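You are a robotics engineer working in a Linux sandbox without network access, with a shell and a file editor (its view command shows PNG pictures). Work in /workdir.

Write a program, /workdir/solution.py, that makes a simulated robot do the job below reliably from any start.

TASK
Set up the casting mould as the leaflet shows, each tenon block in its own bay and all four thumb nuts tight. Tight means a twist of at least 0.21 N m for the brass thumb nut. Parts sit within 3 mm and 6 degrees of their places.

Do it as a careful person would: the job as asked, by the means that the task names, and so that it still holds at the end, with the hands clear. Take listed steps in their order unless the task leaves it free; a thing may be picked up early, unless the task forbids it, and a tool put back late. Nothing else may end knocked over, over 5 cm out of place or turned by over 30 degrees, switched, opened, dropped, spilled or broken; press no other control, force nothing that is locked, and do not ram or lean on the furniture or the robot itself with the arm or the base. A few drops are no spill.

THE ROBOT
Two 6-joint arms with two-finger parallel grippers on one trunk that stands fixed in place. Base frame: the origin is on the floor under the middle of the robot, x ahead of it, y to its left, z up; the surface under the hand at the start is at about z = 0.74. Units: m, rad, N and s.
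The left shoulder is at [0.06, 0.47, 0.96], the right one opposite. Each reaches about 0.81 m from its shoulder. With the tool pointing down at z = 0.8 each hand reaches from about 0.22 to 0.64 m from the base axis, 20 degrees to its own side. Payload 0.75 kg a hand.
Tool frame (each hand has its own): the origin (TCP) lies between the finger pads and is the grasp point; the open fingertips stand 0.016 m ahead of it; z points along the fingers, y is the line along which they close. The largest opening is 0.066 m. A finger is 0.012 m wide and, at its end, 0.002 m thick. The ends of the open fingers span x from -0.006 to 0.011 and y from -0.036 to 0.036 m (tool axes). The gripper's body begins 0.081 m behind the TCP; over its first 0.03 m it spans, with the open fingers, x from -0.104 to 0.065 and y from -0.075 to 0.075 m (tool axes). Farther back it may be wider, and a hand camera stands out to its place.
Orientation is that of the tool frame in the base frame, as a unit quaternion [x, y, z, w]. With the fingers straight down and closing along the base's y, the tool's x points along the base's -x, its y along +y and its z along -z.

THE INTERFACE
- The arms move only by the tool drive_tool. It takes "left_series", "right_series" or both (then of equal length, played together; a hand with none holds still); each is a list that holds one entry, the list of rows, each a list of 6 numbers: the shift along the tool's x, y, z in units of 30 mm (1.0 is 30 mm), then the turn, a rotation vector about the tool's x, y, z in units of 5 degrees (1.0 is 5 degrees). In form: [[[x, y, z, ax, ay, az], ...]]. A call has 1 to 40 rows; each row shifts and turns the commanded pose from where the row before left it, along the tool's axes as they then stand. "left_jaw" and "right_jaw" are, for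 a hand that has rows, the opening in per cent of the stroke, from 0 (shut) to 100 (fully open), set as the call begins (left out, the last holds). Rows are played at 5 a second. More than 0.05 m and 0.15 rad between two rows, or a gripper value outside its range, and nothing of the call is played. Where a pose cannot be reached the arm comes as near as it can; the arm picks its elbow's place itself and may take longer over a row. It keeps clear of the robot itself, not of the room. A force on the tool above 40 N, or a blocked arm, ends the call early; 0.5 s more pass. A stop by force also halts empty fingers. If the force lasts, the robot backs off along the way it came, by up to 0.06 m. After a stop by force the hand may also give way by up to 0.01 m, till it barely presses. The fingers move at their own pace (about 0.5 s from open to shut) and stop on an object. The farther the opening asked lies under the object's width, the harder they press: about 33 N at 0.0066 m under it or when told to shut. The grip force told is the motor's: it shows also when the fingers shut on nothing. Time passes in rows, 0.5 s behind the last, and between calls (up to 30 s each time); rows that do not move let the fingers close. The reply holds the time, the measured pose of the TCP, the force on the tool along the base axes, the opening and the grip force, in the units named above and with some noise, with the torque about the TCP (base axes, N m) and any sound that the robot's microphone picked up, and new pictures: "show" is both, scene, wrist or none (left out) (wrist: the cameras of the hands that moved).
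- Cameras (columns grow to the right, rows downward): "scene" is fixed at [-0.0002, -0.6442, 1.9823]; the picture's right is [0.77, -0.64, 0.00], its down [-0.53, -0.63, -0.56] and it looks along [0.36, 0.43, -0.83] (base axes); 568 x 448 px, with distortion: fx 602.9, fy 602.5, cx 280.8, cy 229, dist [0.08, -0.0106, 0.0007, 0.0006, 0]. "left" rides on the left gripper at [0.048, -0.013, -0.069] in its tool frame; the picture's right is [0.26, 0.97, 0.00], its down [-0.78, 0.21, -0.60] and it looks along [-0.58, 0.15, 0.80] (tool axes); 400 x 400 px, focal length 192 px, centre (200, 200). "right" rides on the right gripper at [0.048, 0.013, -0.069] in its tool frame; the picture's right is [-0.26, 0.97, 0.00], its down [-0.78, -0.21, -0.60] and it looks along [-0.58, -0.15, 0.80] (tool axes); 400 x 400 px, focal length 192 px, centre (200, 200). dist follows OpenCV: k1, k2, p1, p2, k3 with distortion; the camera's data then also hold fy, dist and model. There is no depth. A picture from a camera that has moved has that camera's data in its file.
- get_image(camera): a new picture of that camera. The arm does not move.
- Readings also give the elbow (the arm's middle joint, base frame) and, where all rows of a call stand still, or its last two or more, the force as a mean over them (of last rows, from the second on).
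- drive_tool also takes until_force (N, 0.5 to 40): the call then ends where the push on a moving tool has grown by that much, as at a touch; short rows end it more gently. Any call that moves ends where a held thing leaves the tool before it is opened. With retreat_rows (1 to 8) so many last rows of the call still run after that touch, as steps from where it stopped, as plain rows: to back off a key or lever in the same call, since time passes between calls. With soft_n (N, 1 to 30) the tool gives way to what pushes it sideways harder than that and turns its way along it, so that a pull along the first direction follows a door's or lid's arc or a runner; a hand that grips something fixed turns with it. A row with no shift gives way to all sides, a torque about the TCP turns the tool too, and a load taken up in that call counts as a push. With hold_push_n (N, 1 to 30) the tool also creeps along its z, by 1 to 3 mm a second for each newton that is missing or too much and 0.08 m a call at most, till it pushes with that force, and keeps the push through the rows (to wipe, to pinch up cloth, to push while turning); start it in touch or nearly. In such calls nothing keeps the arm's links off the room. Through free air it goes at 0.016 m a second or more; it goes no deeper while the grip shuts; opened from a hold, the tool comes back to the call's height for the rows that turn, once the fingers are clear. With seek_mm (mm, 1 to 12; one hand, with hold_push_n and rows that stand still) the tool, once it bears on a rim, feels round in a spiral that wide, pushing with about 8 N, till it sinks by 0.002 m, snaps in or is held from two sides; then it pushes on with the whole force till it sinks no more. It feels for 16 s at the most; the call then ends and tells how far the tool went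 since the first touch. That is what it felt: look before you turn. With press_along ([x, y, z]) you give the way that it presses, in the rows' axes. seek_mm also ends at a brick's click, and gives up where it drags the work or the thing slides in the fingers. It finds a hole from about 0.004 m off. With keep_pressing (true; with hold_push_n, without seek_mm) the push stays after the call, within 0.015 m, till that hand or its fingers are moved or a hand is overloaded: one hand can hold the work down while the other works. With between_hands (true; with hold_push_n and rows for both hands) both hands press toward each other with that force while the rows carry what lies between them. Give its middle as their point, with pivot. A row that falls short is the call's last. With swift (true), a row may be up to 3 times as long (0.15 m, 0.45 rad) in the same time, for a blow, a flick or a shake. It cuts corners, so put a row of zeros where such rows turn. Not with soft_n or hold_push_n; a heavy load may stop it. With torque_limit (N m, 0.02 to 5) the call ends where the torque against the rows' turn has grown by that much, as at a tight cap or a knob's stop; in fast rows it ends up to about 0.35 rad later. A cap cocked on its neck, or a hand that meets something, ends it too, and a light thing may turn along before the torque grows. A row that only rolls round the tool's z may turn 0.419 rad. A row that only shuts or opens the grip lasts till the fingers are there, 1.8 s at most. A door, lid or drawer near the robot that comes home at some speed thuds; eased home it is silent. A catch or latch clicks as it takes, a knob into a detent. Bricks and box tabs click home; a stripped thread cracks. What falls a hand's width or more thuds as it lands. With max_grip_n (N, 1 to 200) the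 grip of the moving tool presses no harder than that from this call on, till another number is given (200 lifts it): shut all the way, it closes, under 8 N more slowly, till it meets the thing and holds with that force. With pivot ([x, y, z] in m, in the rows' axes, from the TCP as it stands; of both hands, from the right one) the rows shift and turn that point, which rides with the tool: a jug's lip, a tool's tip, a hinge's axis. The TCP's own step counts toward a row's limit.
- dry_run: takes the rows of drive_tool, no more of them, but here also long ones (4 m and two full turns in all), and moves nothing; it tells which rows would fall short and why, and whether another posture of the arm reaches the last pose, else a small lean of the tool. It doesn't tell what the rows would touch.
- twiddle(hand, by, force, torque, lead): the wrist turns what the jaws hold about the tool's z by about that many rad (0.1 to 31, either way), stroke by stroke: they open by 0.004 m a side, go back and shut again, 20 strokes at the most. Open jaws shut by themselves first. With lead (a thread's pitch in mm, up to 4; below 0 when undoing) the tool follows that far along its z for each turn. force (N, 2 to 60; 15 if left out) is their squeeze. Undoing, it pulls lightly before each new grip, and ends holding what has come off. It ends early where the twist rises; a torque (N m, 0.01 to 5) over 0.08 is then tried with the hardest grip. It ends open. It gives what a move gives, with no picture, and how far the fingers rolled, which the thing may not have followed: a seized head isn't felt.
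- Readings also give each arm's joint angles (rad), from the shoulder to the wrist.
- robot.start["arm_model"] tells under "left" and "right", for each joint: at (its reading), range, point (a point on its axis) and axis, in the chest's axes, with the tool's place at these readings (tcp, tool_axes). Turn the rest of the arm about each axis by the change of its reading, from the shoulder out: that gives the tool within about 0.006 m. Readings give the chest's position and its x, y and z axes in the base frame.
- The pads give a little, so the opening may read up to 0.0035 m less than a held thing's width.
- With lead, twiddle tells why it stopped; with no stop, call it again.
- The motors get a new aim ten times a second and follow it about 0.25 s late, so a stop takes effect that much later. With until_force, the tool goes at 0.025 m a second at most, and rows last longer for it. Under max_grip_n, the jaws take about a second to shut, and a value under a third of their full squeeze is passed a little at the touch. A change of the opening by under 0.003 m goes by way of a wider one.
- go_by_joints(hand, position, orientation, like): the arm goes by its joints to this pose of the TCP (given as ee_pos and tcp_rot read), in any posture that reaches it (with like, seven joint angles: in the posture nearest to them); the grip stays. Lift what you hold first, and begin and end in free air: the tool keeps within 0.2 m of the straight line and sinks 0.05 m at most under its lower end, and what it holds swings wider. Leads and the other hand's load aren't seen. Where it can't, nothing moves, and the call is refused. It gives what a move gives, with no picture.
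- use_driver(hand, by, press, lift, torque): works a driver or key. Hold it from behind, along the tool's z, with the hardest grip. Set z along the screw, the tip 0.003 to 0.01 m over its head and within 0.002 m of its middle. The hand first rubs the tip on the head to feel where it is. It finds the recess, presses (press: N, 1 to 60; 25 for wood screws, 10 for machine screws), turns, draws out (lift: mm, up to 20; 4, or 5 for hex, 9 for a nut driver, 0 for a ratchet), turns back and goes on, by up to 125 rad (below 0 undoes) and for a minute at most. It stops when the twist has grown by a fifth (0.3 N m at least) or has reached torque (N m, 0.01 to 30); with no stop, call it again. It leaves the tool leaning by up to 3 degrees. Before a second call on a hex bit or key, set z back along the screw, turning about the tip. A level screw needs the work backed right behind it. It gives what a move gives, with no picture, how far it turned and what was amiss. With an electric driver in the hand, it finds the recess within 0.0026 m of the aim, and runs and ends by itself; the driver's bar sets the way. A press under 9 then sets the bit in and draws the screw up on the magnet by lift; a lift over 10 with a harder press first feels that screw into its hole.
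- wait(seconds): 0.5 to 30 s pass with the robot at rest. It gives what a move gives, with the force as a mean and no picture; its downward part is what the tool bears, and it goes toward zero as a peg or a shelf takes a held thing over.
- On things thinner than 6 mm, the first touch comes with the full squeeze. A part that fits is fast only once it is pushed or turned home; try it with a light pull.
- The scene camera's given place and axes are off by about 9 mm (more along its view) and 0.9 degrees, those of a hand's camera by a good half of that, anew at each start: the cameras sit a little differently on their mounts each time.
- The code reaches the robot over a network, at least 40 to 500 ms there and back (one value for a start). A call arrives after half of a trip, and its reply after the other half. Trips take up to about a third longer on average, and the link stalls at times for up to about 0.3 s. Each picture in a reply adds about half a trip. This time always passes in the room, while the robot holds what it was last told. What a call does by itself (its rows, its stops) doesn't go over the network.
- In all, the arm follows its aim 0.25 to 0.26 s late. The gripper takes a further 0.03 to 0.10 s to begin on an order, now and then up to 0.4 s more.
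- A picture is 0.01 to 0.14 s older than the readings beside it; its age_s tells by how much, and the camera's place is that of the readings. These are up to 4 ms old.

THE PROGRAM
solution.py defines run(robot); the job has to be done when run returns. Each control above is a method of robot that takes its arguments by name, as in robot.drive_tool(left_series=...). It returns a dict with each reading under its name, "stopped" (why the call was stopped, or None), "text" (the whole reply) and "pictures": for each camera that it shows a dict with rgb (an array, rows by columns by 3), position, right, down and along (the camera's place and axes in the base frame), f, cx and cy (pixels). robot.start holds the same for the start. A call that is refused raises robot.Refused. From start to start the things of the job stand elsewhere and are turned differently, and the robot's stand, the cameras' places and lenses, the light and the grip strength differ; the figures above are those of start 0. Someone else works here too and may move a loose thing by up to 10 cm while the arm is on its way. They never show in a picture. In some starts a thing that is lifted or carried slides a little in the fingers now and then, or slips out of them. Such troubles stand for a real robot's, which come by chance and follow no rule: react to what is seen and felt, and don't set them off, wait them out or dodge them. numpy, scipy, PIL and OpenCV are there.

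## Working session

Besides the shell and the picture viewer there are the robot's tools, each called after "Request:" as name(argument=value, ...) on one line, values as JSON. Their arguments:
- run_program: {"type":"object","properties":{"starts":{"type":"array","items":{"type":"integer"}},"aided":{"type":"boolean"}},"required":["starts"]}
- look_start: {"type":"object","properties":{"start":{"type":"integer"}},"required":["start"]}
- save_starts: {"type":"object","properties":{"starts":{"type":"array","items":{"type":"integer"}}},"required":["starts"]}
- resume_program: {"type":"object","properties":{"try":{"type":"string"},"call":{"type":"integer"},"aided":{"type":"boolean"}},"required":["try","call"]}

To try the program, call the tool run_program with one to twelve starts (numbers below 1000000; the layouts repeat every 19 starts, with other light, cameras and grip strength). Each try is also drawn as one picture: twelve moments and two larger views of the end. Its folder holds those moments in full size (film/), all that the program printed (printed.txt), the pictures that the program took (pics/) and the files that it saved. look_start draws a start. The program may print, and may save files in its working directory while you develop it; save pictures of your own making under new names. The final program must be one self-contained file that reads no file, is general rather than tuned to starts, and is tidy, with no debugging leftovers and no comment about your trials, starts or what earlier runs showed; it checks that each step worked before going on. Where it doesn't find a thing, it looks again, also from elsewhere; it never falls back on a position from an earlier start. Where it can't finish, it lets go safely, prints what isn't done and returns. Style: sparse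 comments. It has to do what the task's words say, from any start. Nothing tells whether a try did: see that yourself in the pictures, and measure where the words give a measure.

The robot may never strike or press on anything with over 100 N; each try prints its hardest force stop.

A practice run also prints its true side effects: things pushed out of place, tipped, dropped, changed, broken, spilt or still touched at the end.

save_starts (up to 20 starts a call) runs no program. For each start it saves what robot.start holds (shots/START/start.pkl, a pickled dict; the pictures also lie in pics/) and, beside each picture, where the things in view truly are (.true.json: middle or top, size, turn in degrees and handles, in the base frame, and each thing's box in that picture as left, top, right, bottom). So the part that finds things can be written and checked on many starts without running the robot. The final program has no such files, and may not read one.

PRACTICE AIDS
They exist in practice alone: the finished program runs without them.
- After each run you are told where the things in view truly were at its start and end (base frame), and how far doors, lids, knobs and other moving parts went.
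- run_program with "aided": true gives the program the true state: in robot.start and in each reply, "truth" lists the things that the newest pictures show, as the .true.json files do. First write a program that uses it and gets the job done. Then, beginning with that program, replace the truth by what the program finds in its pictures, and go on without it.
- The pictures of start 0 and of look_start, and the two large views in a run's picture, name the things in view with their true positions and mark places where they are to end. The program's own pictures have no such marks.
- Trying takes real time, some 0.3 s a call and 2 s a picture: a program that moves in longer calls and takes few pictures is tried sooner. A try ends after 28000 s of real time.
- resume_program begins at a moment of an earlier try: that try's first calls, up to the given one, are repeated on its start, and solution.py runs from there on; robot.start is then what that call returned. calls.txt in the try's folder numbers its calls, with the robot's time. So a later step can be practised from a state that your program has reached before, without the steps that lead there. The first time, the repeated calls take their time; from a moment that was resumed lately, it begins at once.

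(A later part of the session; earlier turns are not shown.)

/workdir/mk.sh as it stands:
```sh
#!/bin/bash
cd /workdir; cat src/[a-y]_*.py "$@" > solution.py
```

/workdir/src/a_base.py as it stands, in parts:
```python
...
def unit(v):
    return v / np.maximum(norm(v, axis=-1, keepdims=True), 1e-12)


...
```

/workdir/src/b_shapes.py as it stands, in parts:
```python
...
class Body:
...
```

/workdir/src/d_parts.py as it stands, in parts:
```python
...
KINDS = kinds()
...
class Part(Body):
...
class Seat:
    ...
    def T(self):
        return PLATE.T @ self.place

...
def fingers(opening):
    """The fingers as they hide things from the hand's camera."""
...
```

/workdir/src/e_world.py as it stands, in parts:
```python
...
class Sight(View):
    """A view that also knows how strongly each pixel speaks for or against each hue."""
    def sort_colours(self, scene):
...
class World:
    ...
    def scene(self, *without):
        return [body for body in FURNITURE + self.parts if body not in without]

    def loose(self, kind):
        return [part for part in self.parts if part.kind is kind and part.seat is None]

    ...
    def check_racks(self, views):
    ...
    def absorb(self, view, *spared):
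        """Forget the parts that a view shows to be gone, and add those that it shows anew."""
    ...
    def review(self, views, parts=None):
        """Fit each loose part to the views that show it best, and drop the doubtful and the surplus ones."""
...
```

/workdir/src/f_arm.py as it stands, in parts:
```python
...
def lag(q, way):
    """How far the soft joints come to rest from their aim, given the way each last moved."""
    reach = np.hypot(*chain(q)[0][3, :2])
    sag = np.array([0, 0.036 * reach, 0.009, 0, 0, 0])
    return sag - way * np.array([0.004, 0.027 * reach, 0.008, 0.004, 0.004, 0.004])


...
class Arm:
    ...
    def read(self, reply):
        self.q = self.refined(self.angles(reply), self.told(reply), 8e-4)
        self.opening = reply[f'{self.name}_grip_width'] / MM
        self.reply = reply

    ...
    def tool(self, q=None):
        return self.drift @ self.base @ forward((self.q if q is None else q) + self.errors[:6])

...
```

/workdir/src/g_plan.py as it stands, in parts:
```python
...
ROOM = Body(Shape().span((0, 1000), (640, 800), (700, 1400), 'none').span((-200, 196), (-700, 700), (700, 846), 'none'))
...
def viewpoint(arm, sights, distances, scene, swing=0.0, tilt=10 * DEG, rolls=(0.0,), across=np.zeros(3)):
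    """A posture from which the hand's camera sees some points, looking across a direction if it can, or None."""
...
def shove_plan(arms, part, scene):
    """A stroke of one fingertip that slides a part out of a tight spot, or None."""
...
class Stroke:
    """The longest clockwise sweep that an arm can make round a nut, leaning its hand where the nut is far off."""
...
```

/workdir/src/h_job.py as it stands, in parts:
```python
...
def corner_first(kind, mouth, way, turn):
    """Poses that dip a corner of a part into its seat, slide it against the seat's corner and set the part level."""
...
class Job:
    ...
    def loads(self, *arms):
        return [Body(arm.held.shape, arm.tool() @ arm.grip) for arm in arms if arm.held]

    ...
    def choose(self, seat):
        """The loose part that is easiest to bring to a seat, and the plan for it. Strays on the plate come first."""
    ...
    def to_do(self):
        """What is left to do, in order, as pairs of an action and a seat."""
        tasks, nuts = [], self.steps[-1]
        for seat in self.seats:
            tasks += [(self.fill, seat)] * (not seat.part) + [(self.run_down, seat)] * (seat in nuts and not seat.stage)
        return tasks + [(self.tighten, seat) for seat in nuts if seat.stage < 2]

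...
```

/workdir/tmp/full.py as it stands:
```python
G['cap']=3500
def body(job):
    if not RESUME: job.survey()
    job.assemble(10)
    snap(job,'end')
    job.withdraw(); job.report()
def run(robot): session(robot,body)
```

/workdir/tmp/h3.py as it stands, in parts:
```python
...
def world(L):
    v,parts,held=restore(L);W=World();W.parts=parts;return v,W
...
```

```bash
cd /workdir; cat tmp/rp.py | head -40; export OPENBLAS_NUM_THREADS=1; cat > tmp/reg.py <<'EOF'
import sys,glob,pickle,numpy as np,cv2,types
def load(d):
    m=types.ModuleType('m');exec(''.join(open(f).read() for f in sorted(glob.glob(f'/workdir/{d}/[a-y]_*.py'))),m.__dict__);return m
def test(m,run):
    out=[]
    SS=pickle.load(open(f'/workdir/runs/{run}/snaps.pkl','rb'));L=pickle.load(open(f'/workdir/runs/{run}/log.pkl','rb'))
    def restore(call):
        S=pickle.loads(SS[call])
        class R: start={**S['start'],'pictures':S['cams']}
        job=m.Job(R);m.PLATE.T[:]=S['plate'];m.LEAFLET.T,m.ROOM.T=S['leaflet'],S['room']
        def up(d):
            p=m.Part(m.KINDS[d['kind']],d['T']);p.__dict__.update({k:v for k,v in d.items() if k!='kind'});return p
        job.world.parts=P=[up(d) for d in S['parts']]
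        for s,(d,k) in zip(job.seats,S['seats']):
            if k is not None: s.place=d['place'];s.part=P[k];P[k].seat=s
        for a,d in zip(job.arms,S['arms']): a.__dict__.update(d);a.held=None
        return job
    calls=sorted(SS)
    job=restore(calls[0])
    V=[]
    for d in L['views'][:18:3]:
        rgb=cv2.imdecode(d['png'],1)
        v=m.Sight(dict(rgb=rgb,f=d['focus'][0],cx=d['centre'][0]+.5,cy=d['centre'][1]+.5,right=d['T'][:3,0],down=d['T'][:3,1],along=d['T'][:3,2],position=d['T'][:3,3]))
        v.hand=[m.Body(m.fingers(66),d['hand'][0])];v.sort_colours(m.FURNITURE);V.append(v)
    job.world.parts=[];job.world.check_racks(V)
    for v in V: job.world.absorb(v)
    job.world.review(V)
    out.append([(p.kind.name,p.T.round(5).tolist()) for p in job.world.parts])
    for c in calls[:-9:4]:
        job=restore(c);seat=job.to_do()[0][1]
        if not seat.part:
            plan,part=job.choose(seat);out.append((round(float(plan.cost),4),plan.tool.round(5).tolist()))
    job=restore(calls[-2]);s=m.Stroke(job.arms,job.seats[-3],job.world.scene(job.seats[-3].part));out.append(s.short.round(4).tolist())
    job=restore(calls[0]);p=job.world.loose(m.NUT)[0];pl=m.shove_plan(job.arms,p,job.world.scene(p));out.append(pl and pl.tool.round(5).tolist())
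    out.append(np.array(m.corner_first(m.END_WALL,job.seats[3].T,m.unit(np.array([.1,.2,-1])),1)).round(7).tolist())
    out.append(m.lag(m.PARKED,-1).tolist())
    out.append(m.viewpoint(job.arms[0],np.array([[0,.1,0.]]),[.25,.3],job.world.scene()).round(6).tolist())
    return out
a,b=(test(load(d),'036_start59') for d in ('src_pre_tidy','src'))
print([x==y for x,y in zip(a,b)],len(a[0]))
EOF
time python3 tmp/reg.py
```

```text
import sys;sys.path.insert(0,'/workdir/tmp')
from c4 import *
def load(d):
    D=pickle.load(open(f'/workdir/runs/{d}/log.pkl','rb'))
    for e in D['log']:
        for p in e[2].get('pictures',{}).values():
            if 'png' in p: p['rgb']=cv2.imdecode(p.pop('png'),1)
    return D
class Replay:
    class Refused(Exception): pass
    def __init__(s,D): s.log=D['log'];s.start=D['start'];s.i=0
    def __getattr__(s,n):
        def f(**k):
            e=s.log[s.i];s.i+=1
            assert e[0]==n,(s.i,e[0],n)
            return e[2]
        return f
def unpack(d):
    v=Sight(dict(rgb=cv2.imdecode(d['png'],1),f=d['focus'][0],fy=d['focus'][1],cx=d['centre'][0]+.5,cy=d['centre'][1]+.5,dist=d['dist'],right=[1,0,0],down=[0,1,0],along=[0,0,1],position=[0,0,0]))
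    v.T=d['T'];v.q=d['q'];v.opening=d['opening'];v.hand=[Body(fingers(d['opening']),d['hand'][0])] if d['hand'] else []
    if d.get('other') is not None:
        h=fingers(d['other'])
        for *sp,_ in HAND_BOXES: h.span(*(np.array(sp)+[-6,6]),'black',0)
        v.hand+=[Body(h,d['hand'][1]),Body(LINK,d['hand'][2]),Body(LINK,d['hand'][3])]
    return v
[True, True, True, True, True, True, True, True, True, True, True, True] 19
real	1m44.396s
user	1m44.193s
sys	0m0.176s
```

```bash
cd /workdir; sed -i "s/G\['cap'\]=3500/G['cap']=4300/; s/job.assemble(10)/job.assemble()/" tmp/full.py; ./mk.sh tmp/z_log.py tmp/full.py; python3 -c "import solution"; cp -r src src_038
```

```text
(no output)
```

Request:
run_program(starts=[45,47,49,52,53,56,58,60,63,65,67,69], aided=true)

```text
start 45: the program ran to its end; ended at 2690 s after 1344 calls; force stops 0; side effects: none; picture: runs/038_start45/film.png
truly, at the start (base frame, m): red tenon block middle [0.378, -0.036, 0.756], turned 110.0 degrees; green tenon block middle [0.738, -0.293, 0.756], turned -76.0 degrees; blue tenon block middle [0.373, -0.219, 0.756], turned -4.0 degrees; yellow end wall middle [0.631, 0.277, 0.775], turned -90.0 degrees; yellow end wall middle [0.678, 0.277, 0.775], turned -90.0 degrees; white bay wall middle [0.447, 0.277, 0.773], turned -90.0 degrees; white bay wall middle [0.492, 0.277, 0.773], turned -90.0 degrees; white bay wall middle [0.537, 0.277, 0.773], turned -90.0 degrees; white bay wall middle [0.582, 0.277, 0.773], turned -90.0 degrees; aluminium clamp bar middle [0.56, -0.127, 0.768], turned -90.0 degrees; aluminium clamp bar middle [0.56, -0.183, 0.768], turned -90.0 degrees; thick red washer middle [0.504, -0.446, 0.744], turned 161.0 degrees;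 thick red washer middle [0.338, -0.346, 0.744], turned -175.0 degrees; thick red washer middle [0.599, -0.268, 0.756], turned 48.0 degrees; thick red washer middle [0.537, -0.387, 0.744], turned 57.0 degrees; brass thumb nut middle [0.372, -0.142, 0.748], turned 172.0 degrees
truly, at the end (base frame, m): red tenon block middle [0.491, 0.071, 0.785], turned 86.0 degrees; yellow end wall middle [0.527, -0.061, 0.792], turned 176.0 degrees; yellow end wall middle [0.539, 0.104, 0.792], turned -4.0 degrees; white bay wall middle [0.602, 0.017, 0.795], turned -94.0 degrees; white bay wall middle [0.51, 0.023, 0.795], turned -94.0 degrees; white bay wall middle [0.465, 0.027, 0.795], turned -94.0 degrees; aluminium clamp bar middle [0.53, -0.02, 0.822], turned -94.0 degrees; aluminium clamp bar middle [0.537, 0.064, 0.822], turned 86.0 degrees; thick red washer middle [0.435, -0.013, 0.832], turned -28.0 degrees; thick red washer middle [0.626, -0.027, 0.832], turned -24.0 degrees; thick red washer middle [0.632, 0.057, 0.832], turned 78.0 degrees; brass thumb nut middle [0.434, -0.013, 0.844], turned -31.0 degrees; brass thumb nut middle [0.626, -0.027, 0.844], turned 92.0 degrees; brass thumb nut middle [0.632, 0.057, 0.845], turned 141.0 degrees; brass thumb nut middle [0.44, 0.071, 0.844], turned -158.0 degrees; black mould base middle [0.533, 0.022, 0.802], turned -94.0 degrees
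seated 19 stages [2, 2, 2, 2] troubles 0 cpu 126

start 47: the program ran to its end; ended at 2754 s after 1315 calls; force stops 0; side effects: none; picture: runs/038_start47/film.png
truly, at the start (base frame, m): red tenon block middle [0.498, -0.389, 0.756], turned 122.0 degrees; green tenon block middle [0.354, -0.167, 0.756], turned -18.0 degrees; blue tenon block middle [0.553, -0.26, 0.768], turned -25.0 degrees; yellow end wall middle [0.631, 0.277, 0.775], turned -90.0 degrees; yellow end wall middle [0.678, 0.277, 0.775], turned -90.0 degrees; white bay wall middle [0.447, 0.277, 0.773], turned -90.0 degrees; white bay wall middle [0.492, 0.277, 0.773], turned -90.0 degrees; white bay wall middle [0.537, 0.277, 0.773], turned -90.0 degrees; white bay wall middle [0.582, 0.277, 0.773], turned -90.0 degrees; aluminium clamp bar middle [0.56, -0.127, 0.768], turned -90.0 degrees; aluminium clamp bar middle [0.56, -0.183, 0.768], turned -90.0 degrees; thick red washer middle [0.616, -0.266, 0.756], turned -166.0 degrees; thick red washer middle [0.65, -0.429, 0.744], turned -178.0 degrees; thick red washer middle [0.619, -0.355, 0.756], turned 3.0 degrees; thick red washer middle [0.704, -0.418, 0.744], turned -29.0 degrees; brass thumb nut middle [0.76, -0.331, 0.748], turned 38.0 degrees
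truly, at the end (base frame, m): red tenon block middle [0.494, 0.07, 0.785], turned -90.0 degrees; green tenon block middle [0.539, 0.07, 0.785], turned 90.0 degrees; blue tenon block middle [0.585, 0.07, 0.785], turned 90.0 degrees; yellow end wall middle [0.539, -0.06, 0.792], turned -180.0 degrees; yellow end wall middle [0.539, 0.106, 0.792], turned 0.0 degrees; white bay wall middle [0.608, 0.023, 0.795], turned -90.0 degrees; white bay wall middle [0.562, 0.023, 0.795], turned -90.0 degrees; white bay wall middle [0.516, 0.023, 0.795], turned -90.0 degrees; white bay wall middle [0.47, 0.023, 0.795], turned -90.0 degrees; aluminium clamp bar middle [0.539, -0.018, 0.822], turned -90.0 degrees; aluminium clamp bar middle [0.539, 0.066, 0.822], turned 90.0 degrees; thick red washer middle [0.635, 0.067, 0.832], turned 0.0 degrees; thick red washer middle [0.634, -0.018, 0.832], turned -37.0 degrees; brass thumb nut middle [0.443, -0.018, 0.844], turned -47.0 degrees; brass thumb nut middle [0.635, -0.018, 0.844], turned -179.0 degrees; brass thumb nut middle [0.443, 0.066, 0.845], turned 32.0 degrees
seated 19 stages [2, 2, 2, 2] troubles 0 cpu 187

start 49: the program ran to its end; ended at 2475 s after 1248 calls; force stops 0; side effects: none; picture: runs/038_start49/film.png
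truly, at the start (base frame, m): red tenon block middle [0.534, -0.243, 0.768], turned -61.0 degrees; green tenon block middle [0.366, -0.164, 0.756], turned -8.0 degrees; blue tenon block middle [0.456, -0.249, 0.768], turned -7.0 degrees; yellow end wall middle [0.631, 0.277, 0.775], turned -90.0 degrees; yellow end wall middle [0.678, 0.277, 0.775], turned -90.0 degrees; white bay wall middle [0.447, 0.277, 0.773], turned -90.0 degrees; white bay wall middle [0.492, 0.277, 0.773], turned -90.0 degrees; white bay wall middle [0.537, 0.277, 0.773], turned -90.0 degrees; white bay wall middle [0.582, 0.277, 0.773], turned -90.0 degrees; aluminium clamp bar middle [0.56, -0.127, 0.768], turned -90.0 degrees; aluminium clamp bar middle [0.56, -0.183, 0.768], turned -90.0 degrees; thick red washer middle [0.61, -0.418, 0.744], turned 44.0 degrees; thick red washer middle [0.603, -0.225, 0.756], turned 40.0 degrees; thick red washer middle [0.515, -0.436, 0.744], turned 92.0 degrees; thick red washer middle [0.411, -0.181, 0.751], turned 90.0 degrees; brass thumb nut middle [0.711, -0.383, 0.748], turned 50.0 degrees
truly, at the end (base frame, m): red tenon block middle [0.498, 0.07, 0.785], turned 89.0 degrees; green tenon block middle [0.544, 0.069, 0.785], turned 89.0 degrees; blue tenon block middle [0.59, 0.069, 0.785], turned 89.0 degrees; yellow end wall middle [0.542, -0.06, 0.792], turned 179.0 degrees; yellow end wall middle [0.544, 0.106, 0.792], turned -1.0 degrees; white bay wall middle [0.612, 0.022, 0.795], turned -91.0 degrees; white bay wall middle [0.566, 0.023, 0.795], turned -91.0 degrees; white bay wall middle [0.474, 0.023, 0.795], turned -91.0 degrees; white bay wall middle [0.521, 0.023, 0.795], turned -91.0 degrees; aluminium clamp bar middle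 [0.542, -0.018, 0.822], turned -91.0 degrees; aluminium clamp bar middle [0.544, 0.064, 0.822], turned 89.0 degrees; thick red washer middle [0.639, 0.064, 0.832], turned 102.0 degrees; thick red washer middle [0.448, 0.066, 0.832], turned 110.0 degrees; thick red washer middle [0.447, -0.017, 0.832], turned -155.0 degrees; brass thumb nut middle [0.639, -0.02, 0.845], turned -15.0 degrees; brass thumb nut middle [0.447, -0.018, 0.845], turned 153.0 degrees
seated 19 stages [2, 2, 2, 2] troubles 3 cpu 122

start 52: the program ran to its end; ended at 2492 s after 1305 calls; force stops 1, the hardest at 40 N; side effects: none; picture: runs/038_start52/film.png
truly, at the start (base frame, m): red tenon block middle [0.506, -0.404, 0.756], turned -29.0 degrees; green tenon block middle [0.353, -0.104, 0.756], turned -70.0 degrees; blue tenon block middle [0.4, -0.28, 0.763], turned -170.0 degrees; yellow end wall middle [0.631, 0.277, 0.775], turned -90.0 degrees; yellow end wall middle [0.678, 0.277, 0.775], turned -90.0 degrees; white bay wall middle [0.447, 0.277, 0.773], turned -90.0 degrees; white bay wall middle [0.492, 0.277, 0.773], turned -90.0 degrees; white bay wall middle [0.537, 0.277, 0.773], turned -90.0 degrees; white bay wall middle [0.582, 0.277, 0.773], turned -90.0 degrees; aluminium clamp bar middle [0.56, -0.127, 0.768], turned -90.0 degrees; aluminium clamp bar middle [0.56, -0.183, 0.768], turned -90.0 degrees; thick red washer middle [0.306, -0.176, 0.744], turned 87.0 degrees; thick red washer middle [0.578, -0.291, 0.756], turned -145.0 degrees; thick red washer middle [0.518, -0.265, 0.756], turned -106.0 degrees; thick red washer middle [0.405, -0.078, 0.744], turned -88.0 degrees; brass thumb nut middle [0.473, -0.327, 0.76], turned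 81.0 degrees
truly, at the end (base frame, m): red tenon block middle [0.498, 0.068, 0.785], turned 90.0 degrees; green tenon block middle [0.544, 0.068, 0.785], turned -90.0 degrees; blue tenon block middle [0.59, 0.067, 0.785], turned 90.0 degrees; yellow end wall middle [0.542, -0.062, 0.792], turned 180.0 degrees; yellow end wall middle [0.544, 0.104, 0.792], turned 0.0 degrees; white bay wall middle [0.612, 0.02, 0.795], turned -91.0 degrees; white bay wall middle [0.566, 0.021, 0.795], turned -91.0 degrees; white bay wall middle [0.474, 0.021, 0.795], turned -91.0 degrees; white bay wall middle [0.52, 0.021, 0.795], turned -90.0 degrees; aluminium clamp bar middle [0.544, 0.064, 0.822], turned -90.0 degrees; aluminium clamp bar middle [0.543, -0.02, 0.822], turned -90.0 degrees; thick red washer middle [0.639, 0.063, 0.832], turned 166.0 degrees; thick red washer middle [0.638, -0.021, 0.832], turned 157.0 degrees; thick red washer middle [0.448, 0.065, 0.832], turned -140.0 degrees; thick red washer middle [0.447, -0.019, 0.832], turned -57.0 degrees; brass thumb nut middle [0.447, -0.02, 0.845], turned 55.0 degrees
seated 19 stages [2, 2, 2, 2] troubles 7 cpu 129

start 53: the program ran to its end; ended at 2561 s after 1297 calls; force stops 0; side effects: none; picture: runs/038_start53/film.png
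truly, at the start (base frame, m): red tenon block middle [0.331, -0.261, 0.756], turned 15.0 degrees; green tenon block middle [0.59, -0.303, 0.756], turned -156.0 degrees; blue tenon block middle [0.446, -0.28, 0.762], turned 124.0 degrees; yellow end wall middle [0.581, 0.377, 0.775], turned -90.0 degrees; yellow end wall middle [0.628, 0.377, 0.775], turned -90.0 degrees; white bay wall middle [0.397, 0.377, 0.773], turned -90.0 degrees; white bay wall middle [0.442, 0.377, 0.773], turned -90.0 degrees; white bay wall middle [0.487, 0.377, 0.773], turned -90.0 degrees; white bay wall middle [0.532, 0.377, 0.773], turned -90.0 degrees; aluminium clamp bar middle [0.51, -0.027, 0.768], turned -90.0 degrees; aluminium clamp bar middle [0.51, -0.083, 0.768], turned -90.0 degrees; thick red washer middle [0.584, -0.253, 0.756], turned -2.0 degrees; thick red washer middle [0.627, -0.185, 0.756], turned 145.0 degrees; thick red washer middle [0.446, -0.19, 0.756], turned 170.0 degrees; thick red washer middle [0.409, -0.149, 0.756], turned -40.0 degrees; brass thumb nut middle [0.68, -0.155, 0.748], turned -165.0 degrees
truly, at the end (base frame, m): red tenon block middle [0.449, 0.173, 0.785], turned 91.0 degrees; green tenon block middle [0.494, 0.172, 0.785], turned -90.0 degrees; blue tenon block middle [0.54, 0.174, 0.785], turned -89.0 degrees; yellow end wall middle [0.495, 0.043, 0.792], turned -179.0 degrees; yellow end wall middle [0.494, 0.209, 0.792], turned 1.0 degrees; white bay wall middle [0.563, 0.127, 0.795], turned 91.0 degrees; white bay wall middle [0.472, 0.125, 0.795], turned -89.0 degrees; white bay wall middle [0.517, 0.126, 0.795], turned -89.0 degrees; white bay wall middle [0.426, 0.125, 0.795], turned -89.0 degrees; aluminium clamp bar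 middle [0.495, 0.168, 0.822], turned 91.0 degrees; aluminium clamp bar middle [0.494, 0.085, 0.822], turned 91.0 degrees; thick red washer middle [0.398, 0.167, 0.832], turned 104.0 degrees; thick red washer middle [0.399, 0.083, 0.832], turned 179.0 degrees; thick red washer middle [0.591, 0.085, 0.832], turned -93.0 degrees; thick red washer middle [0.59, 0.17, 0.832], turned -50.0 degrees; brass thumb nut middle [0.399, 0.083, 0.845], turned -146.0 degrees
seated 19 stages [2, 2, 2, 2] troubles 3 cpu 162

start 56: the program ran to its end; ended at 2613 s after 1199 calls; force stops 0; side effects: none; picture: runs/038_start56/film.png
truly, at the start (base frame, m): red tenon block middle [0.375, -0.146, 0.756], turned 126.0 degrees; green tenon block middle [0.388, -0.377, 0.756], turned -48.0 degrees; blue tenon block middle [0.763, -0.323, 0.756], turned -167.0 degrees; yellow end wall middle [0.631, 0.277, 0.775], turned -90.0 degrees; yellow end wall middle [0.678, 0.277, 0.775], turned -90.0 degrees; white bay wall middle [0.447, 0.277, 0.773], turned -90.0 degrees; white bay wall middle [0.492, 0.277, 0.773], turned -90.0 degrees; white bay wall middle [0.537, 0.277, 0.773], turned -90.0 degrees; white bay wall middle [0.582, 0.277, 0.773], turned -90.0 degrees; aluminium clamp bar middle [0.56, -0.127, 0.768], turned -90.0 degrees; aluminium clamp bar middle [0.393, -0.224, 0.756], turned 97.0 degrees; thick red washer middle [0.591, -0.35, 0.756], turned -5.0 degrees; thick red washer middle [0.585, -0.392, 0.744], turned 97.0 degrees; thick red washer middle [0.351, -0.285, 0.744], turned 140.0 degrees; thick red washer middle [0.663, -0.234, 0.756], turned -116.0 degrees; brass thumb nut middle [0.549, -0.254, 0.76], turned -179.0 degrees
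truly, at the end (base frame, m): red tenon block middle [0.494, 0.073, 0.785], turned 90.0 degrees; green tenon block middle [0.54, 0.073, 0.785], turned -90.0 degrees; blue tenon block middle [0.586, 0.072, 0.785], turned 90.0 degrees; yellow end wall middle [0.538, -0.057, 0.792], turned 180.0 degrees; yellow end wall middle [0.539, 0.109, 0.792], turned 0.0 degrees; white bay wall middle [0.608, 0.025, 0.795], turned -90.0 degrees; white bay wall middle [0.562, 0.025, 0.795], turned -90.0 degrees; white bay wall middle [0.47, 0.026, 0.795], turned -90.0 degrees; white bay wall middle [0.516, 0.026, 0.795], turned -90.0 degrees; aluminium clamp bar middle [0.539, -0.015, 0.822], turned -91.0 degrees; aluminium clamp bar middle [0.538, 0.069, 0.822], turned -91.0 degrees; thick red washer middle [0.634, -0.016, 0.832], turned 32.0 degrees; thick red washer middle [0.634, 0.068, 0.832], turned 149.0 degrees; thick red washer middle [0.443, -0.014, 0.832], turned 59.0 degrees; thick red washer middle [0.443, 0.07, 0.832], turned -115.0 degrees; brass thumb nut middle [0.442, -0.015, 0.844], turned 52.0 degrees
seated 19 stages [2, 2, 2, 2] troubles 5 cpu 169

start 58: the program ran to its end; ended at 2341 s after 1148 calls; force stops 0; side effects: none; picture: runs/038_start58/film.png
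truly, at the start (base frame, m): red tenon block middle [0.307, -0.15, 0.756], turned -5.0 degrees; green tenon block middle [0.391, -0.24, 0.768], turned 58.0 degrees; blue tenon block middle [0.521, -0.268, 0.768], turned -22.0 degrees; yellow end wall middle [0.581, 0.277, 0.775], turned -90.0 degrees; yellow end wall middle [0.628, 0.277, 0.775], turned -90.0 degrees; white bay wall middle [0.397, 0.277, 0.773], turned -90.0 degrees; white bay wall middle [0.442, 0.277, 0.773], turned -90.0 degrees; white bay wall middle [0.487, 0.277, 0.773], turned -90.0 degrees; white bay wall middle [0.532, 0.277, 0.773], turned -90.0 degrees; aluminium clamp bar middle [0.51, -0.127, 0.768], turned -90.0 degrees; aluminium clamp bar middle [0.51, -0.183, 0.768], turned -90.0 degrees; thick red washer middle [0.409, -0.327, 0.756], turned -58.0 degrees; thick red washer middle [0.497, -0.409, 0.744], turned 18.0 degrees; thick red washer middle [0.466, -0.333, 0.756], turned 65.0 degrees; thick red washer middle [0.425, -0.438, 0.744], turned -112.0 degrees; brass thumb nut middle [0.343, -0.377, 0.748], turned -104.0 degrees
truly, at the end (base frame, m): red tenon block middle [0.448, 0.072, 0.785], turned 88.0 degrees; green tenon block middle [0.493, 0.071, 0.785], turned 88.0 degrees; blue tenon block middle [0.54, 0.069, 0.785], turned 88.0 degrees; yellow end wall middle [0.49, -0.058, 0.792], turned 178.0 degrees; yellow end wall middle [0.495, 0.107, 0.792], turned -2.0 degrees; white bay wall middle [0.515, 0.024, 0.795], turned 88.0 degrees; white bay wall middle [0.561, 0.022, 0.795], turned -92.0 degrees; white bay wall middle [0.424, 0.026, 0.795], turned -92.0 degrees; white bay wall middle [0.47, 0.025, 0.795], turned -92.0 degrees; aluminium clamp bar middle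 [0.494, 0.067, 0.822], turned -92.0 degrees; aluminium clamp bar middle [0.491, -0.016, 0.822], turned -92.0 degrees; thick red washer middle [0.587, -0.02, 0.832], turned 112.0 degrees; thick red washer middle [0.589, 0.064, 0.832], turned 98.0 degrees; thick red washer middle [0.395, -0.014, 0.832], turned 13.0 degrees; brass thumb nut middle [0.395, -0.014, 0.845], turned 166.0 degrees; brass thumb nut middle [0.587, -0.02, 0.845], turned -96.0 degrees
seated 19 stages [2, 2, 2, 2] troubles 2 cpu 108

start 60: the program ran to its end; ended at 2257 s after 1077 calls; force stops 1, the hardest at 40 N; side effects: none; picture: runs/038_start60/film.png
truly, at the start (base frame, m): red tenon block middle [0.497, -0.4, 0.756], turned 165.0 degrees; green tenon block middle [0.31, -0.202, 0.756], turned -18.0 degrees; blue tenon block middle [0.349, -0.338, 0.762], turned 165.0 degrees; yellow end wall middle [0.581, 0.277, 0.775], turned -90.0 degrees; yellow end wall middle [0.628, 0.277, 0.775], turned -90.0 degrees; white bay wall middle [0.397, 0.277, 0.773], turned -90.0 degrees; white bay wall middle [0.442, 0.277, 0.773], turned -90.0 degrees; white bay wall middle [0.487, 0.277, 0.773], turned -90.0 degrees; white bay wall middle [0.532, 0.277, 0.773], turned -90.0 degrees; aluminium clamp bar middle [0.51, -0.127, 0.768], turned -90.0 degrees; aluminium clamp bar middle [0.51, -0.183, 0.768], turned -90.0 degrees; thick red washer middle [0.363, -0.153, 0.751], turned 21.0 degrees; thick red washer middle [0.412, -0.356, 0.756], turned -108.0 degrees; thick red washer middle [0.49, -0.325, 0.756], turned -70.0 degrees; thick red washer middle [0.337, -0.277, 0.744], turned -117.0 degrees; brass thumb nut middle [0.338, -0.055, 0.748], turned 172.0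 degrees
truly, at the end (base frame, m): red tenon block middle [0.449, 0.068, 0.785], turned 86.0 degrees; green tenon block middle [0.495, 0.065, 0.785], turned -94.0 degrees; blue tenon block middle [0.541, 0.062, 0.785], turned -94.0 degrees; yellow end wall middle [0.486, -0.064, 0.792], turned 176.0 degrees; yellow end wall middle [0.497, 0.101, 0.792], turned -4.0 degrees; white bay wall middle [0.514, 0.016, 0.795], turned 86.0 degrees; white bay wall middle [0.56, 0.014, 0.795], turned -94.0 degrees; white bay wall middle [0.423, 0.023, 0.795], turned -94.0 degrees; white bay wall middle [0.469, 0.019, 0.795], turned -94.0 degrees; aluminium clamp bar middle [0.495, 0.06, 0.822], turned -94.0 degrees; aluminium clamp bar middle [0.488, -0.023, 0.822], turned -94.0 degrees; thick red washer middle [0.59, 0.055, 0.832], turned -123.0 degrees; thick red washer middle [0.393, -0.016, 0.833], turned 30.0 degrees; thick red washer middle [0.584, -0.03, 0.832], turned 12.0 degrees; thick red washer middle [0.399, 0.068, 0.832], turned 178.0 degrees; brass thumb nut middle [0.59, 0.054, 0.845], turned 119.0 degrees
seated 19 stages [2, 2, 2, 2] troubles 1 cpu 91

start 63: the program ran to its end; ended at 2243 s after 1112 calls; force stops 0; side effects: none; picture: runs/038_start63/film.png
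truly, at the start (base frame, m): red tenon block middle [0.333, -0.305, 0.756], turned 85.0 degrees; green tenon block middle [0.519, -0.177, 0.768], turned -40.0 degrees; blue tenon block middle [0.718, -0.184, 0.756], turned -59.0 degrees; yellow end wall middle [0.581, 0.327, 0.775], turned -90.0 degrees; yellow end wall middle [0.628, 0.327, 0.775], turned -90.0 degrees; white bay wall middle [0.397, 0.327, 0.773], turned -90.0 degrees; white bay wall middle [0.442, 0.327, 0.773], turned -90.0 degrees; white bay wall middle [0.487, 0.327, 0.773], turned -90.0 degrees; white bay wall middle [0.532, 0.327, 0.773], turned -90.0 degrees; aluminium clamp bar middle [0.51, -0.077, 0.768], turned -90.0 degrees; aluminium clamp bar middle [0.641, -0.397, 0.746], turned 96.0 degrees; thick red washer middle [0.376, -0.36, 0.744], turned 57.0 degrees; thick red washer middle [0.592, -0.14, 0.756], turned -158.0 degrees; thick red washer middle [0.229, -0.018, 0.744], turned -112.0 degrees; thick red washer middle [0.335, -0.225, 0.744], turned 11.0 degrees; brass thumb nut middle [0.445, -0.291, 0.76], turned 128.0 degrees
truly, at the end (base frame, m): red tenon block middle [0.45, 0.123, 0.785], turned 89.0 degrees; green tenon block middle [0.496, 0.122, 0.785], turned 89.0 degrees; blue tenon block middle [0.541, 0.121, 0.785], turned 89.0 degrees; yellow end wall middle [0.492, -0.007, 0.792], turned 179.0 degrees; yellow end wall middle [0.496, 0.158, 0.792], turned -1.0 degrees; white bay wall middle [0.563, 0.074, 0.795], turned -91.0 degrees; white bay wall middle [0.517, 0.075, 0.795], turned 89.0 degrees; white bay wall middle [0.425, 0.077, 0.795], turned -91.0 degrees; white bay wall middle [0.471, 0.076, 0.795], turned -91.0 degrees; aluminium clamp bar middle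 [0.492, 0.033, 0.822], turned -91.0 degrees; aluminium clamp bar middle [0.496, 0.117, 0.822], turned -91.0 degrees; thick red washer middle [0.397, 0.035, 0.832], turned -7.0 degrees; thick red washer middle [0.399, 0.12, 0.833], turned -95.0 degrees; thick red washer middle [0.59, 0.116, 0.832], turned 7.0 degrees; thick red washer middle [0.589, 0.032, 0.832], turned -18.0 degrees; brass thumb nut middle [0.399, 0.12, 0.845], turned 122.0 degrees
seated 19 stages [2, 2, 2, 2] troubles 2 cpu 104

start 65: the program ran to its end; ended at 2679 s after 1257 calls; force stops 0; side effects: none; picture: runs/038_start65/film.png
truly, at the start (base frame, m): red tenon block middle [0.695, -0.321, 0.756], turned 145.0 degrees; green tenon block middle [0.581, -0.399, 0.756], turned -26.0 degrees; blue tenon block middle [0.336, -0.163, 0.756], turned 73.0 degrees; yellow end wall middle [0.581, 0.277, 0.775], turned -90.0 degrees; yellow end wall middle [0.628, 0.277, 0.775], turned -90.0 degrees; white bay wall middle [0.397, 0.277, 0.773], turned -90.0 degrees; white bay wall middle [0.442, 0.277, 0.773], turned -90.0 degrees; white bay wall middle [0.487, 0.277, 0.773], turned -90.0 degrees; white bay wall middle [0.532, 0.277, 0.773], turned -90.0 degrees; aluminium clamp bar middle [0.365, -0.242, 0.758], turned -91.0 degrees; aluminium clamp bar middle [0.51, -0.183, 0.768], turned -90.0 degrees; thick red washer middle [0.633, -0.442, 0.744], turned -23.0 degrees; thick red washer middle [0.463, -0.351, 0.756], turned 115.0 degrees; thick red washer middle [0.355, -0.304, 0.744], turned -109.0 degrees; thick red washer middle [0.331, -0.403, 0.744], turned -161.0 degrees; brass thumb nut middle [0.524, -0.395, 0.748], turned 117.0 degrees
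truly, at the end (base frame, m): red tenon block middle [0.447, 0.069, 0.785], turned 89.0 degrees; green tenon block middle [0.493, 0.069, 0.785], turned 89.0 degrees; blue tenon block middle [0.538, 0.068, 0.785], turned 89.0 degrees; yellow end wall middle [0.49, -0.061, 0.792], turned 179.0 degrees; yellow end wall middle [0.493, 0.105, 0.792], turned -1.0 degrees; white bay wall middle [0.514, 0.022, 0.795], turned 89.0 degrees; white bay wall middle [0.56, 0.021, 0.795], turned -91.0 degrees; white bay wall middle [0.423, 0.023, 0.795], turned -91.0 degrees; white bay wall middle [0.468, 0.022, 0.795], turned -91.0 degrees; aluminium clamp bar middle [0.492, 0.065, 0.822], turned 89.0 degrees; aluminium clamp bar middle [0.49, -0.019, 0.822], turned -91.0 degrees; thick red washer middle [0.586, -0.021, 0.832], turned 74.0 degrees; thick red washer middle [0.587, 0.063, 0.832], turned -18.0 degrees; thick red washer middle [0.395, -0.017, 0.832], turned 178.0 degrees; brass thumb nut middle [0.394, -0.018, 0.845], turned 129.0 degrees; brass thumb nut middle [0.586, -0.021, 0.845], turned 1.0 degrees
seated 19 stages [2, 2, 2, 2] troubles 4 cpu 120

start 67: the program ran to its end; ended at 2301 s after 1118 calls; force stops 0; side effects: none; picture: runs/038_start67/film.png
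truly, at the start (base frame, m): red tenon block middle [0.719, -0.271, 0.756], turned -163.0 degrees; green tenon block middle [0.378, -0.359, 0.756], turned 37.0 degrees; blue tenon block middle [0.319, -0.12, 0.756], turned 165.0 degrees; yellow end wall middle [0.581, 0.327, 0.775], turned -90.0 degrees; yellow end wall middle [0.628, 0.327, 0.775], turned -90.0 degrees; white bay wall middle [0.397, 0.327, 0.773], turned -90.0 degrees; white bay wall middle [0.442, 0.327, 0.773], turned -90.0 degrees; white bay wall middle [0.487, 0.327, 0.773], turned -90.0 degrees; white bay wall middle [0.532, 0.327, 0.773], turned -90.0 degrees; aluminium clamp bar middle [0.51, -0.077, 0.768], turned -90.0 degrees; aluminium clamp bar middle [0.51, -0.133, 0.768], turned -90.0 degrees; thick red washer middle [0.608, -0.4, 0.744], turned -130.0 degrees; thick red washer middle [0.578, -0.211, 0.756], turned 169.0 degrees; thick red washer middle [0.298, -0.27, 0.744], turned 107.0 degrees; thick red washer middle [0.251, -0.007, 0.744], turned 161.0 degrees; brass thumb nut middle [0.588, -0.323, 0.755], turned -179.0 degrees
truly, at the end (base frame, m): red tenon block middle [0.452, 0.118, 0.785], turned -89.0 degrees; green tenon block middle [0.497, 0.119, 0.785], turned 91.0 degrees; blue tenon block middle [0.544, 0.12, 0.785], turned -89.0 degrees; yellow end wall middle [0.499, -0.01, 0.792], turned -179.0 degrees; yellow end wall middle [0.497, 0.156, 0.792], turned 1.0 degrees; white bay wall middle [0.567, 0.074, 0.795], turned -89.0 degrees; white bay wall middle [0.521, 0.073, 0.795], turned 91.0 degrees; white bay wall middle [0.429, 0.072, 0.795], turned -89.0 degrees; white bay wall middle [0.475, 0.072, 0.795], turned -89.0 degrees; aluminium clamp bar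 middle [0.497, 0.031, 0.822], turned -89.0 degrees; aluminium clamp bar middle [0.498, 0.114, 0.822], turned 91.0 degrees; thick red washer middle [0.402, 0.114, 0.832], turned -29.0 degrees; thick red washer middle [0.402, 0.029, 0.832], turned -158.0 degrees; thick red washer middle [0.593, 0.033, 0.832], turned 8.0 degrees; thick red washer middle [0.593, 0.117, 0.832], turned -104.0 degrees; brass thumb nut middle [0.402, 0.029, 0.845], turned -112.0 degrees
seated 19 stages [2, 2, 2, 2] troubles 4 cpu 101

start 69: the program ran to its end; ended at 2289 s after 1056 calls; force stops 0; side effects: none; picture: runs/038_start69/film.png
truly, at the start (base frame, m): red tenon block middle [0.409, -0.255, 0.768], turned 119.0 degrees; green tenon block middle [0.513, -0.355, 0.756], turned 79.0 degrees; blue tenon block middle [0.585, -0.191, 0.768], turned 163.0 degrees; yellow end wall middle [0.581, 0.327, 0.775], turned -90.0 degrees; yellow end wall middle [0.628, 0.327, 0.775], turned -90.0 degrees; white bay wall middle [0.397, 0.327, 0.773], turned -90.0 degrees; white bay wall middle [0.442, 0.327, 0.773], turned -90.0 degrees; white bay wall middle [0.487, 0.327, 0.773], turned -90.0 degrees; white bay wall middle [0.532, 0.327, 0.773], turned -90.0 degrees; aluminium clamp bar middle [0.51, -0.077, 0.768], turned -90.0 degrees; aluminium clamp bar middle [0.295, 0.055, 0.746], turned 170.0 degrees; thick red washer middle [0.374, -0.172, 0.756], turned 174.0 degrees; thick red washer middle [0.329, -0.326, 0.744], turned -158.0 degrees; thick red washer middle [0.246, -0.23, 0.744], turned 65.0 degrees; thick red washer middle [0.361, -0.079, 0.751], turned -89.0 degrees; brass thumb nut middle [0.572, -0.278, 0.76], turned 19.0 degrees
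truly, at the end (base frame, m): red tenon block middle [0.451, 0.126, 0.785], turned -91.0 degrees; green tenon block middle [0.496, 0.125, 0.785], turned 89.0 degrees; blue tenon block middle [0.542, 0.124, 0.785], turned -91.0 degrees; yellow end wall middle [0.493, -0.004, 0.792], turned 179.0 degrees; yellow end wall middle [0.497, 0.161, 0.792], turned -1.0 degrees; white bay wall middle [0.564, 0.077, 0.795], turned -91.0 degrees; white bay wall middle [0.426, 0.079, 0.795], turned -91.0 degrees; white bay wall middle [0.472, 0.079, 0.795], turned -91.0 degrees; white bay wall middle [0.518, 0.078, 0.795], turned -91.0 degrees; aluminium clamp bar middle [0.495, 0.037, 0.822], turned -91.0 degrees; aluminium clamp bar middle [0.496, 0.121, 0.822], turned -92.0 degrees; thick red washer middle [0.59, 0.035, 0.832], turned -180.0 degrees; thick red washer middle [0.4, 0.123, 0.832], turned 78.0 degrees; thick red washer middle [0.398, 0.039, 0.832], turned -144.0 degrees; thick red washer middle [0.592, 0.119, 0.832], turned 108.0 degrees; brass thumb nut middle [0.398, 0.038, 0.845], turned -81.0 degrees
seated 19 stages [2, 2, 2, 2] troubles 1 cpu 91
```

View /workdir/runs/038_start45/film.png

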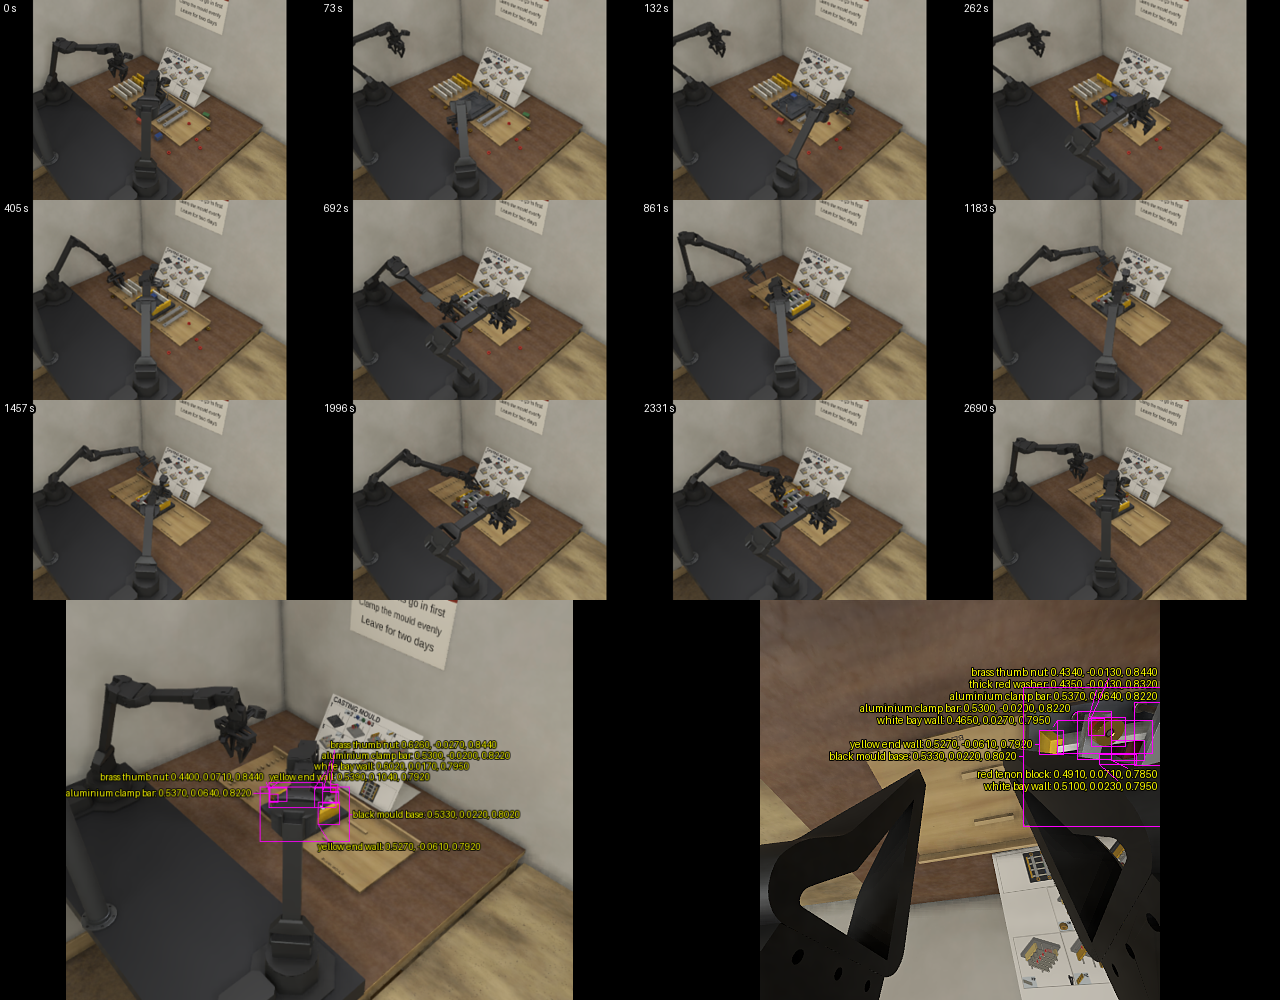

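```bash
cd /workdir; export OPENBLAS_NUM_THREADS=1; for r in runs/038_*; do echo == $r; grep -E "TROUBLE|NOT SEATED|PRINT The" $r/trace.txt | grep -v "PRINT The" | cut -c1-150; done; grep -h "PRINT The" runs/038_*/trace.txt | grep -c "no more"
```

```text
== runs/038_start45
== runs/038_start47
== runs/038_start49
260 t441  NOT SEATED end wall at (0, -83) mm on the plate [0.44, 0.45][0.52, 0.53] [0.5, -2.2, -0.2][0.3, -0.2, 0.9] fit0.44
1079 t2157 TROUBLE the left arm stopped in row 8 (left hand): the torque grew by the amount asked; 
1132 t2259 TROUBLE the right arm stopped in row 8 (right hand): the torque grew by the amount asked
1241 t2461 TROUBLE the right arm stopped in row 6 (right hand): the torque grew by the amount asked
== runs/038_start52
39 t62 TROUBLE the right arm stopped in row 8 (right hand): the held thing left the tool; the c
179 t296 TROUBLE the fingers did not get down round the end wall
476 t789 TROUBLE the left arm stopped in row 1 (left hand): FORCE 40 N (the readings are from aft
1201 t2312 TROUBLE the left arm stopped in row 8 (left hand): the torque grew by the amount asked; 
1219 t2340 TROUBLE the left arm stopped in row 7 (left hand): the torque grew by the amount asked; 
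1273 t2436 TROUBLE the right arm stopped in row 7 (right hand): the torque grew by the amount asked
1298 t2478 TROUBLE the right arm stopped in row 7 (right hand): the torque grew by the amount asked
== runs/038_start53
144 t234  NOT SEATED red tenon block at (-46, 47) mm on the plate [0.44, 0.55][0.74, 0.85] [-0.4, -1.1, 2.4][-0.1, -4.1, -0.2] fit0.55
371 t595 TROUBLE the clamp bar has slipped out of the fingers
416 t674 TROUBLE the clamp bar cannot be put in as it is held
1164 t2312 TROUBLE the left arm stopped in row 6 (left hand): the torque grew by the amount asked; 
== runs/038_start56
218 t431 TROUBLE the end wall has slipped out of the fingers
860 t1761 TROUBLE the thumb nut has slipped out of the fingers
1051 t2323 TROUBLE the left arm stopped in row 9 (left hand): the torque grew by the amount asked; 
1153 t2522 TROUBLE the left arm stopped in row 6 (left hand): the torque grew by the amount asked; 
1192 t2598 TROUBLE the right arm stopped in row 7 (right hand): the torque grew by the amount asked
== runs/038_start58
247 t410 TROUBLE the bay wall has slipped out of the fingers
1113 t2277 TROUBLE the right arm stopped in row 6 (right hand): the torque grew by the amount asked
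== runs/038_start60
382 t660 TROUBLE the right arm stopped in row 13 (right hand): FORCE 40 N (the readings are from 
== runs/038_start63
157 t254  NOT SEATED red tenon block at (-46, 47) mm on the plate [0.46, 0.54][0.77, 0.86] [1.1, -1.2, 3.8][-2.3, -13.8, -0.7] fit0.54
956 t1971 TROUBLE the left arm stopped in row 4 (left hand): the torque grew by the amount asked; 
999 t2052 TROUBLE the left arm stopped in row 7 (left hand): the torque grew by the amount asked; 
== runs/038_start65
345 t651 TROUBLE the bay wall has slipped out of the fingers
1012 t2200 TROUBLE the left arm stopped in row 6 (left hand): the torque grew by the amount asked; 
1109 t2387 TROUBLE the left arm stopped in row 9 (left hand): the torque grew by the amount asked; 
1148 t2460 TROUBLE the left arm stopped in row 7 (left hand): the torque grew by the amount asked; 
== runs/038_start67
234 t367  NOT SEATED end wall at (0, 83) mm on the plate [0.33, 0.4][0.4, 0.49] [0.3, 3.6, -2.0][-1.2, -1.0, -2.2] fit0.40
962 t2010 TROUBLE the left arm stopped in row 7 (left hand): the torque grew by the amount asked; 
975 t2032 TROUBLE the left arm stopped in row 7 (left hand): the torque grew by the amount asked; 
1057 t2189 TROUBLE the left arm stopped in row 7 (left hand): the torque grew by the amount asked; 
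1090 t2244 TROUBLE the left arm stopped in row 8 (left hand): the torque grew by the amount asked; 
== runs/038_start69
987 t2160 TROUBLE the left arm stopped in row 7 (left hand): the torque grew by the amount asked; 
1
```

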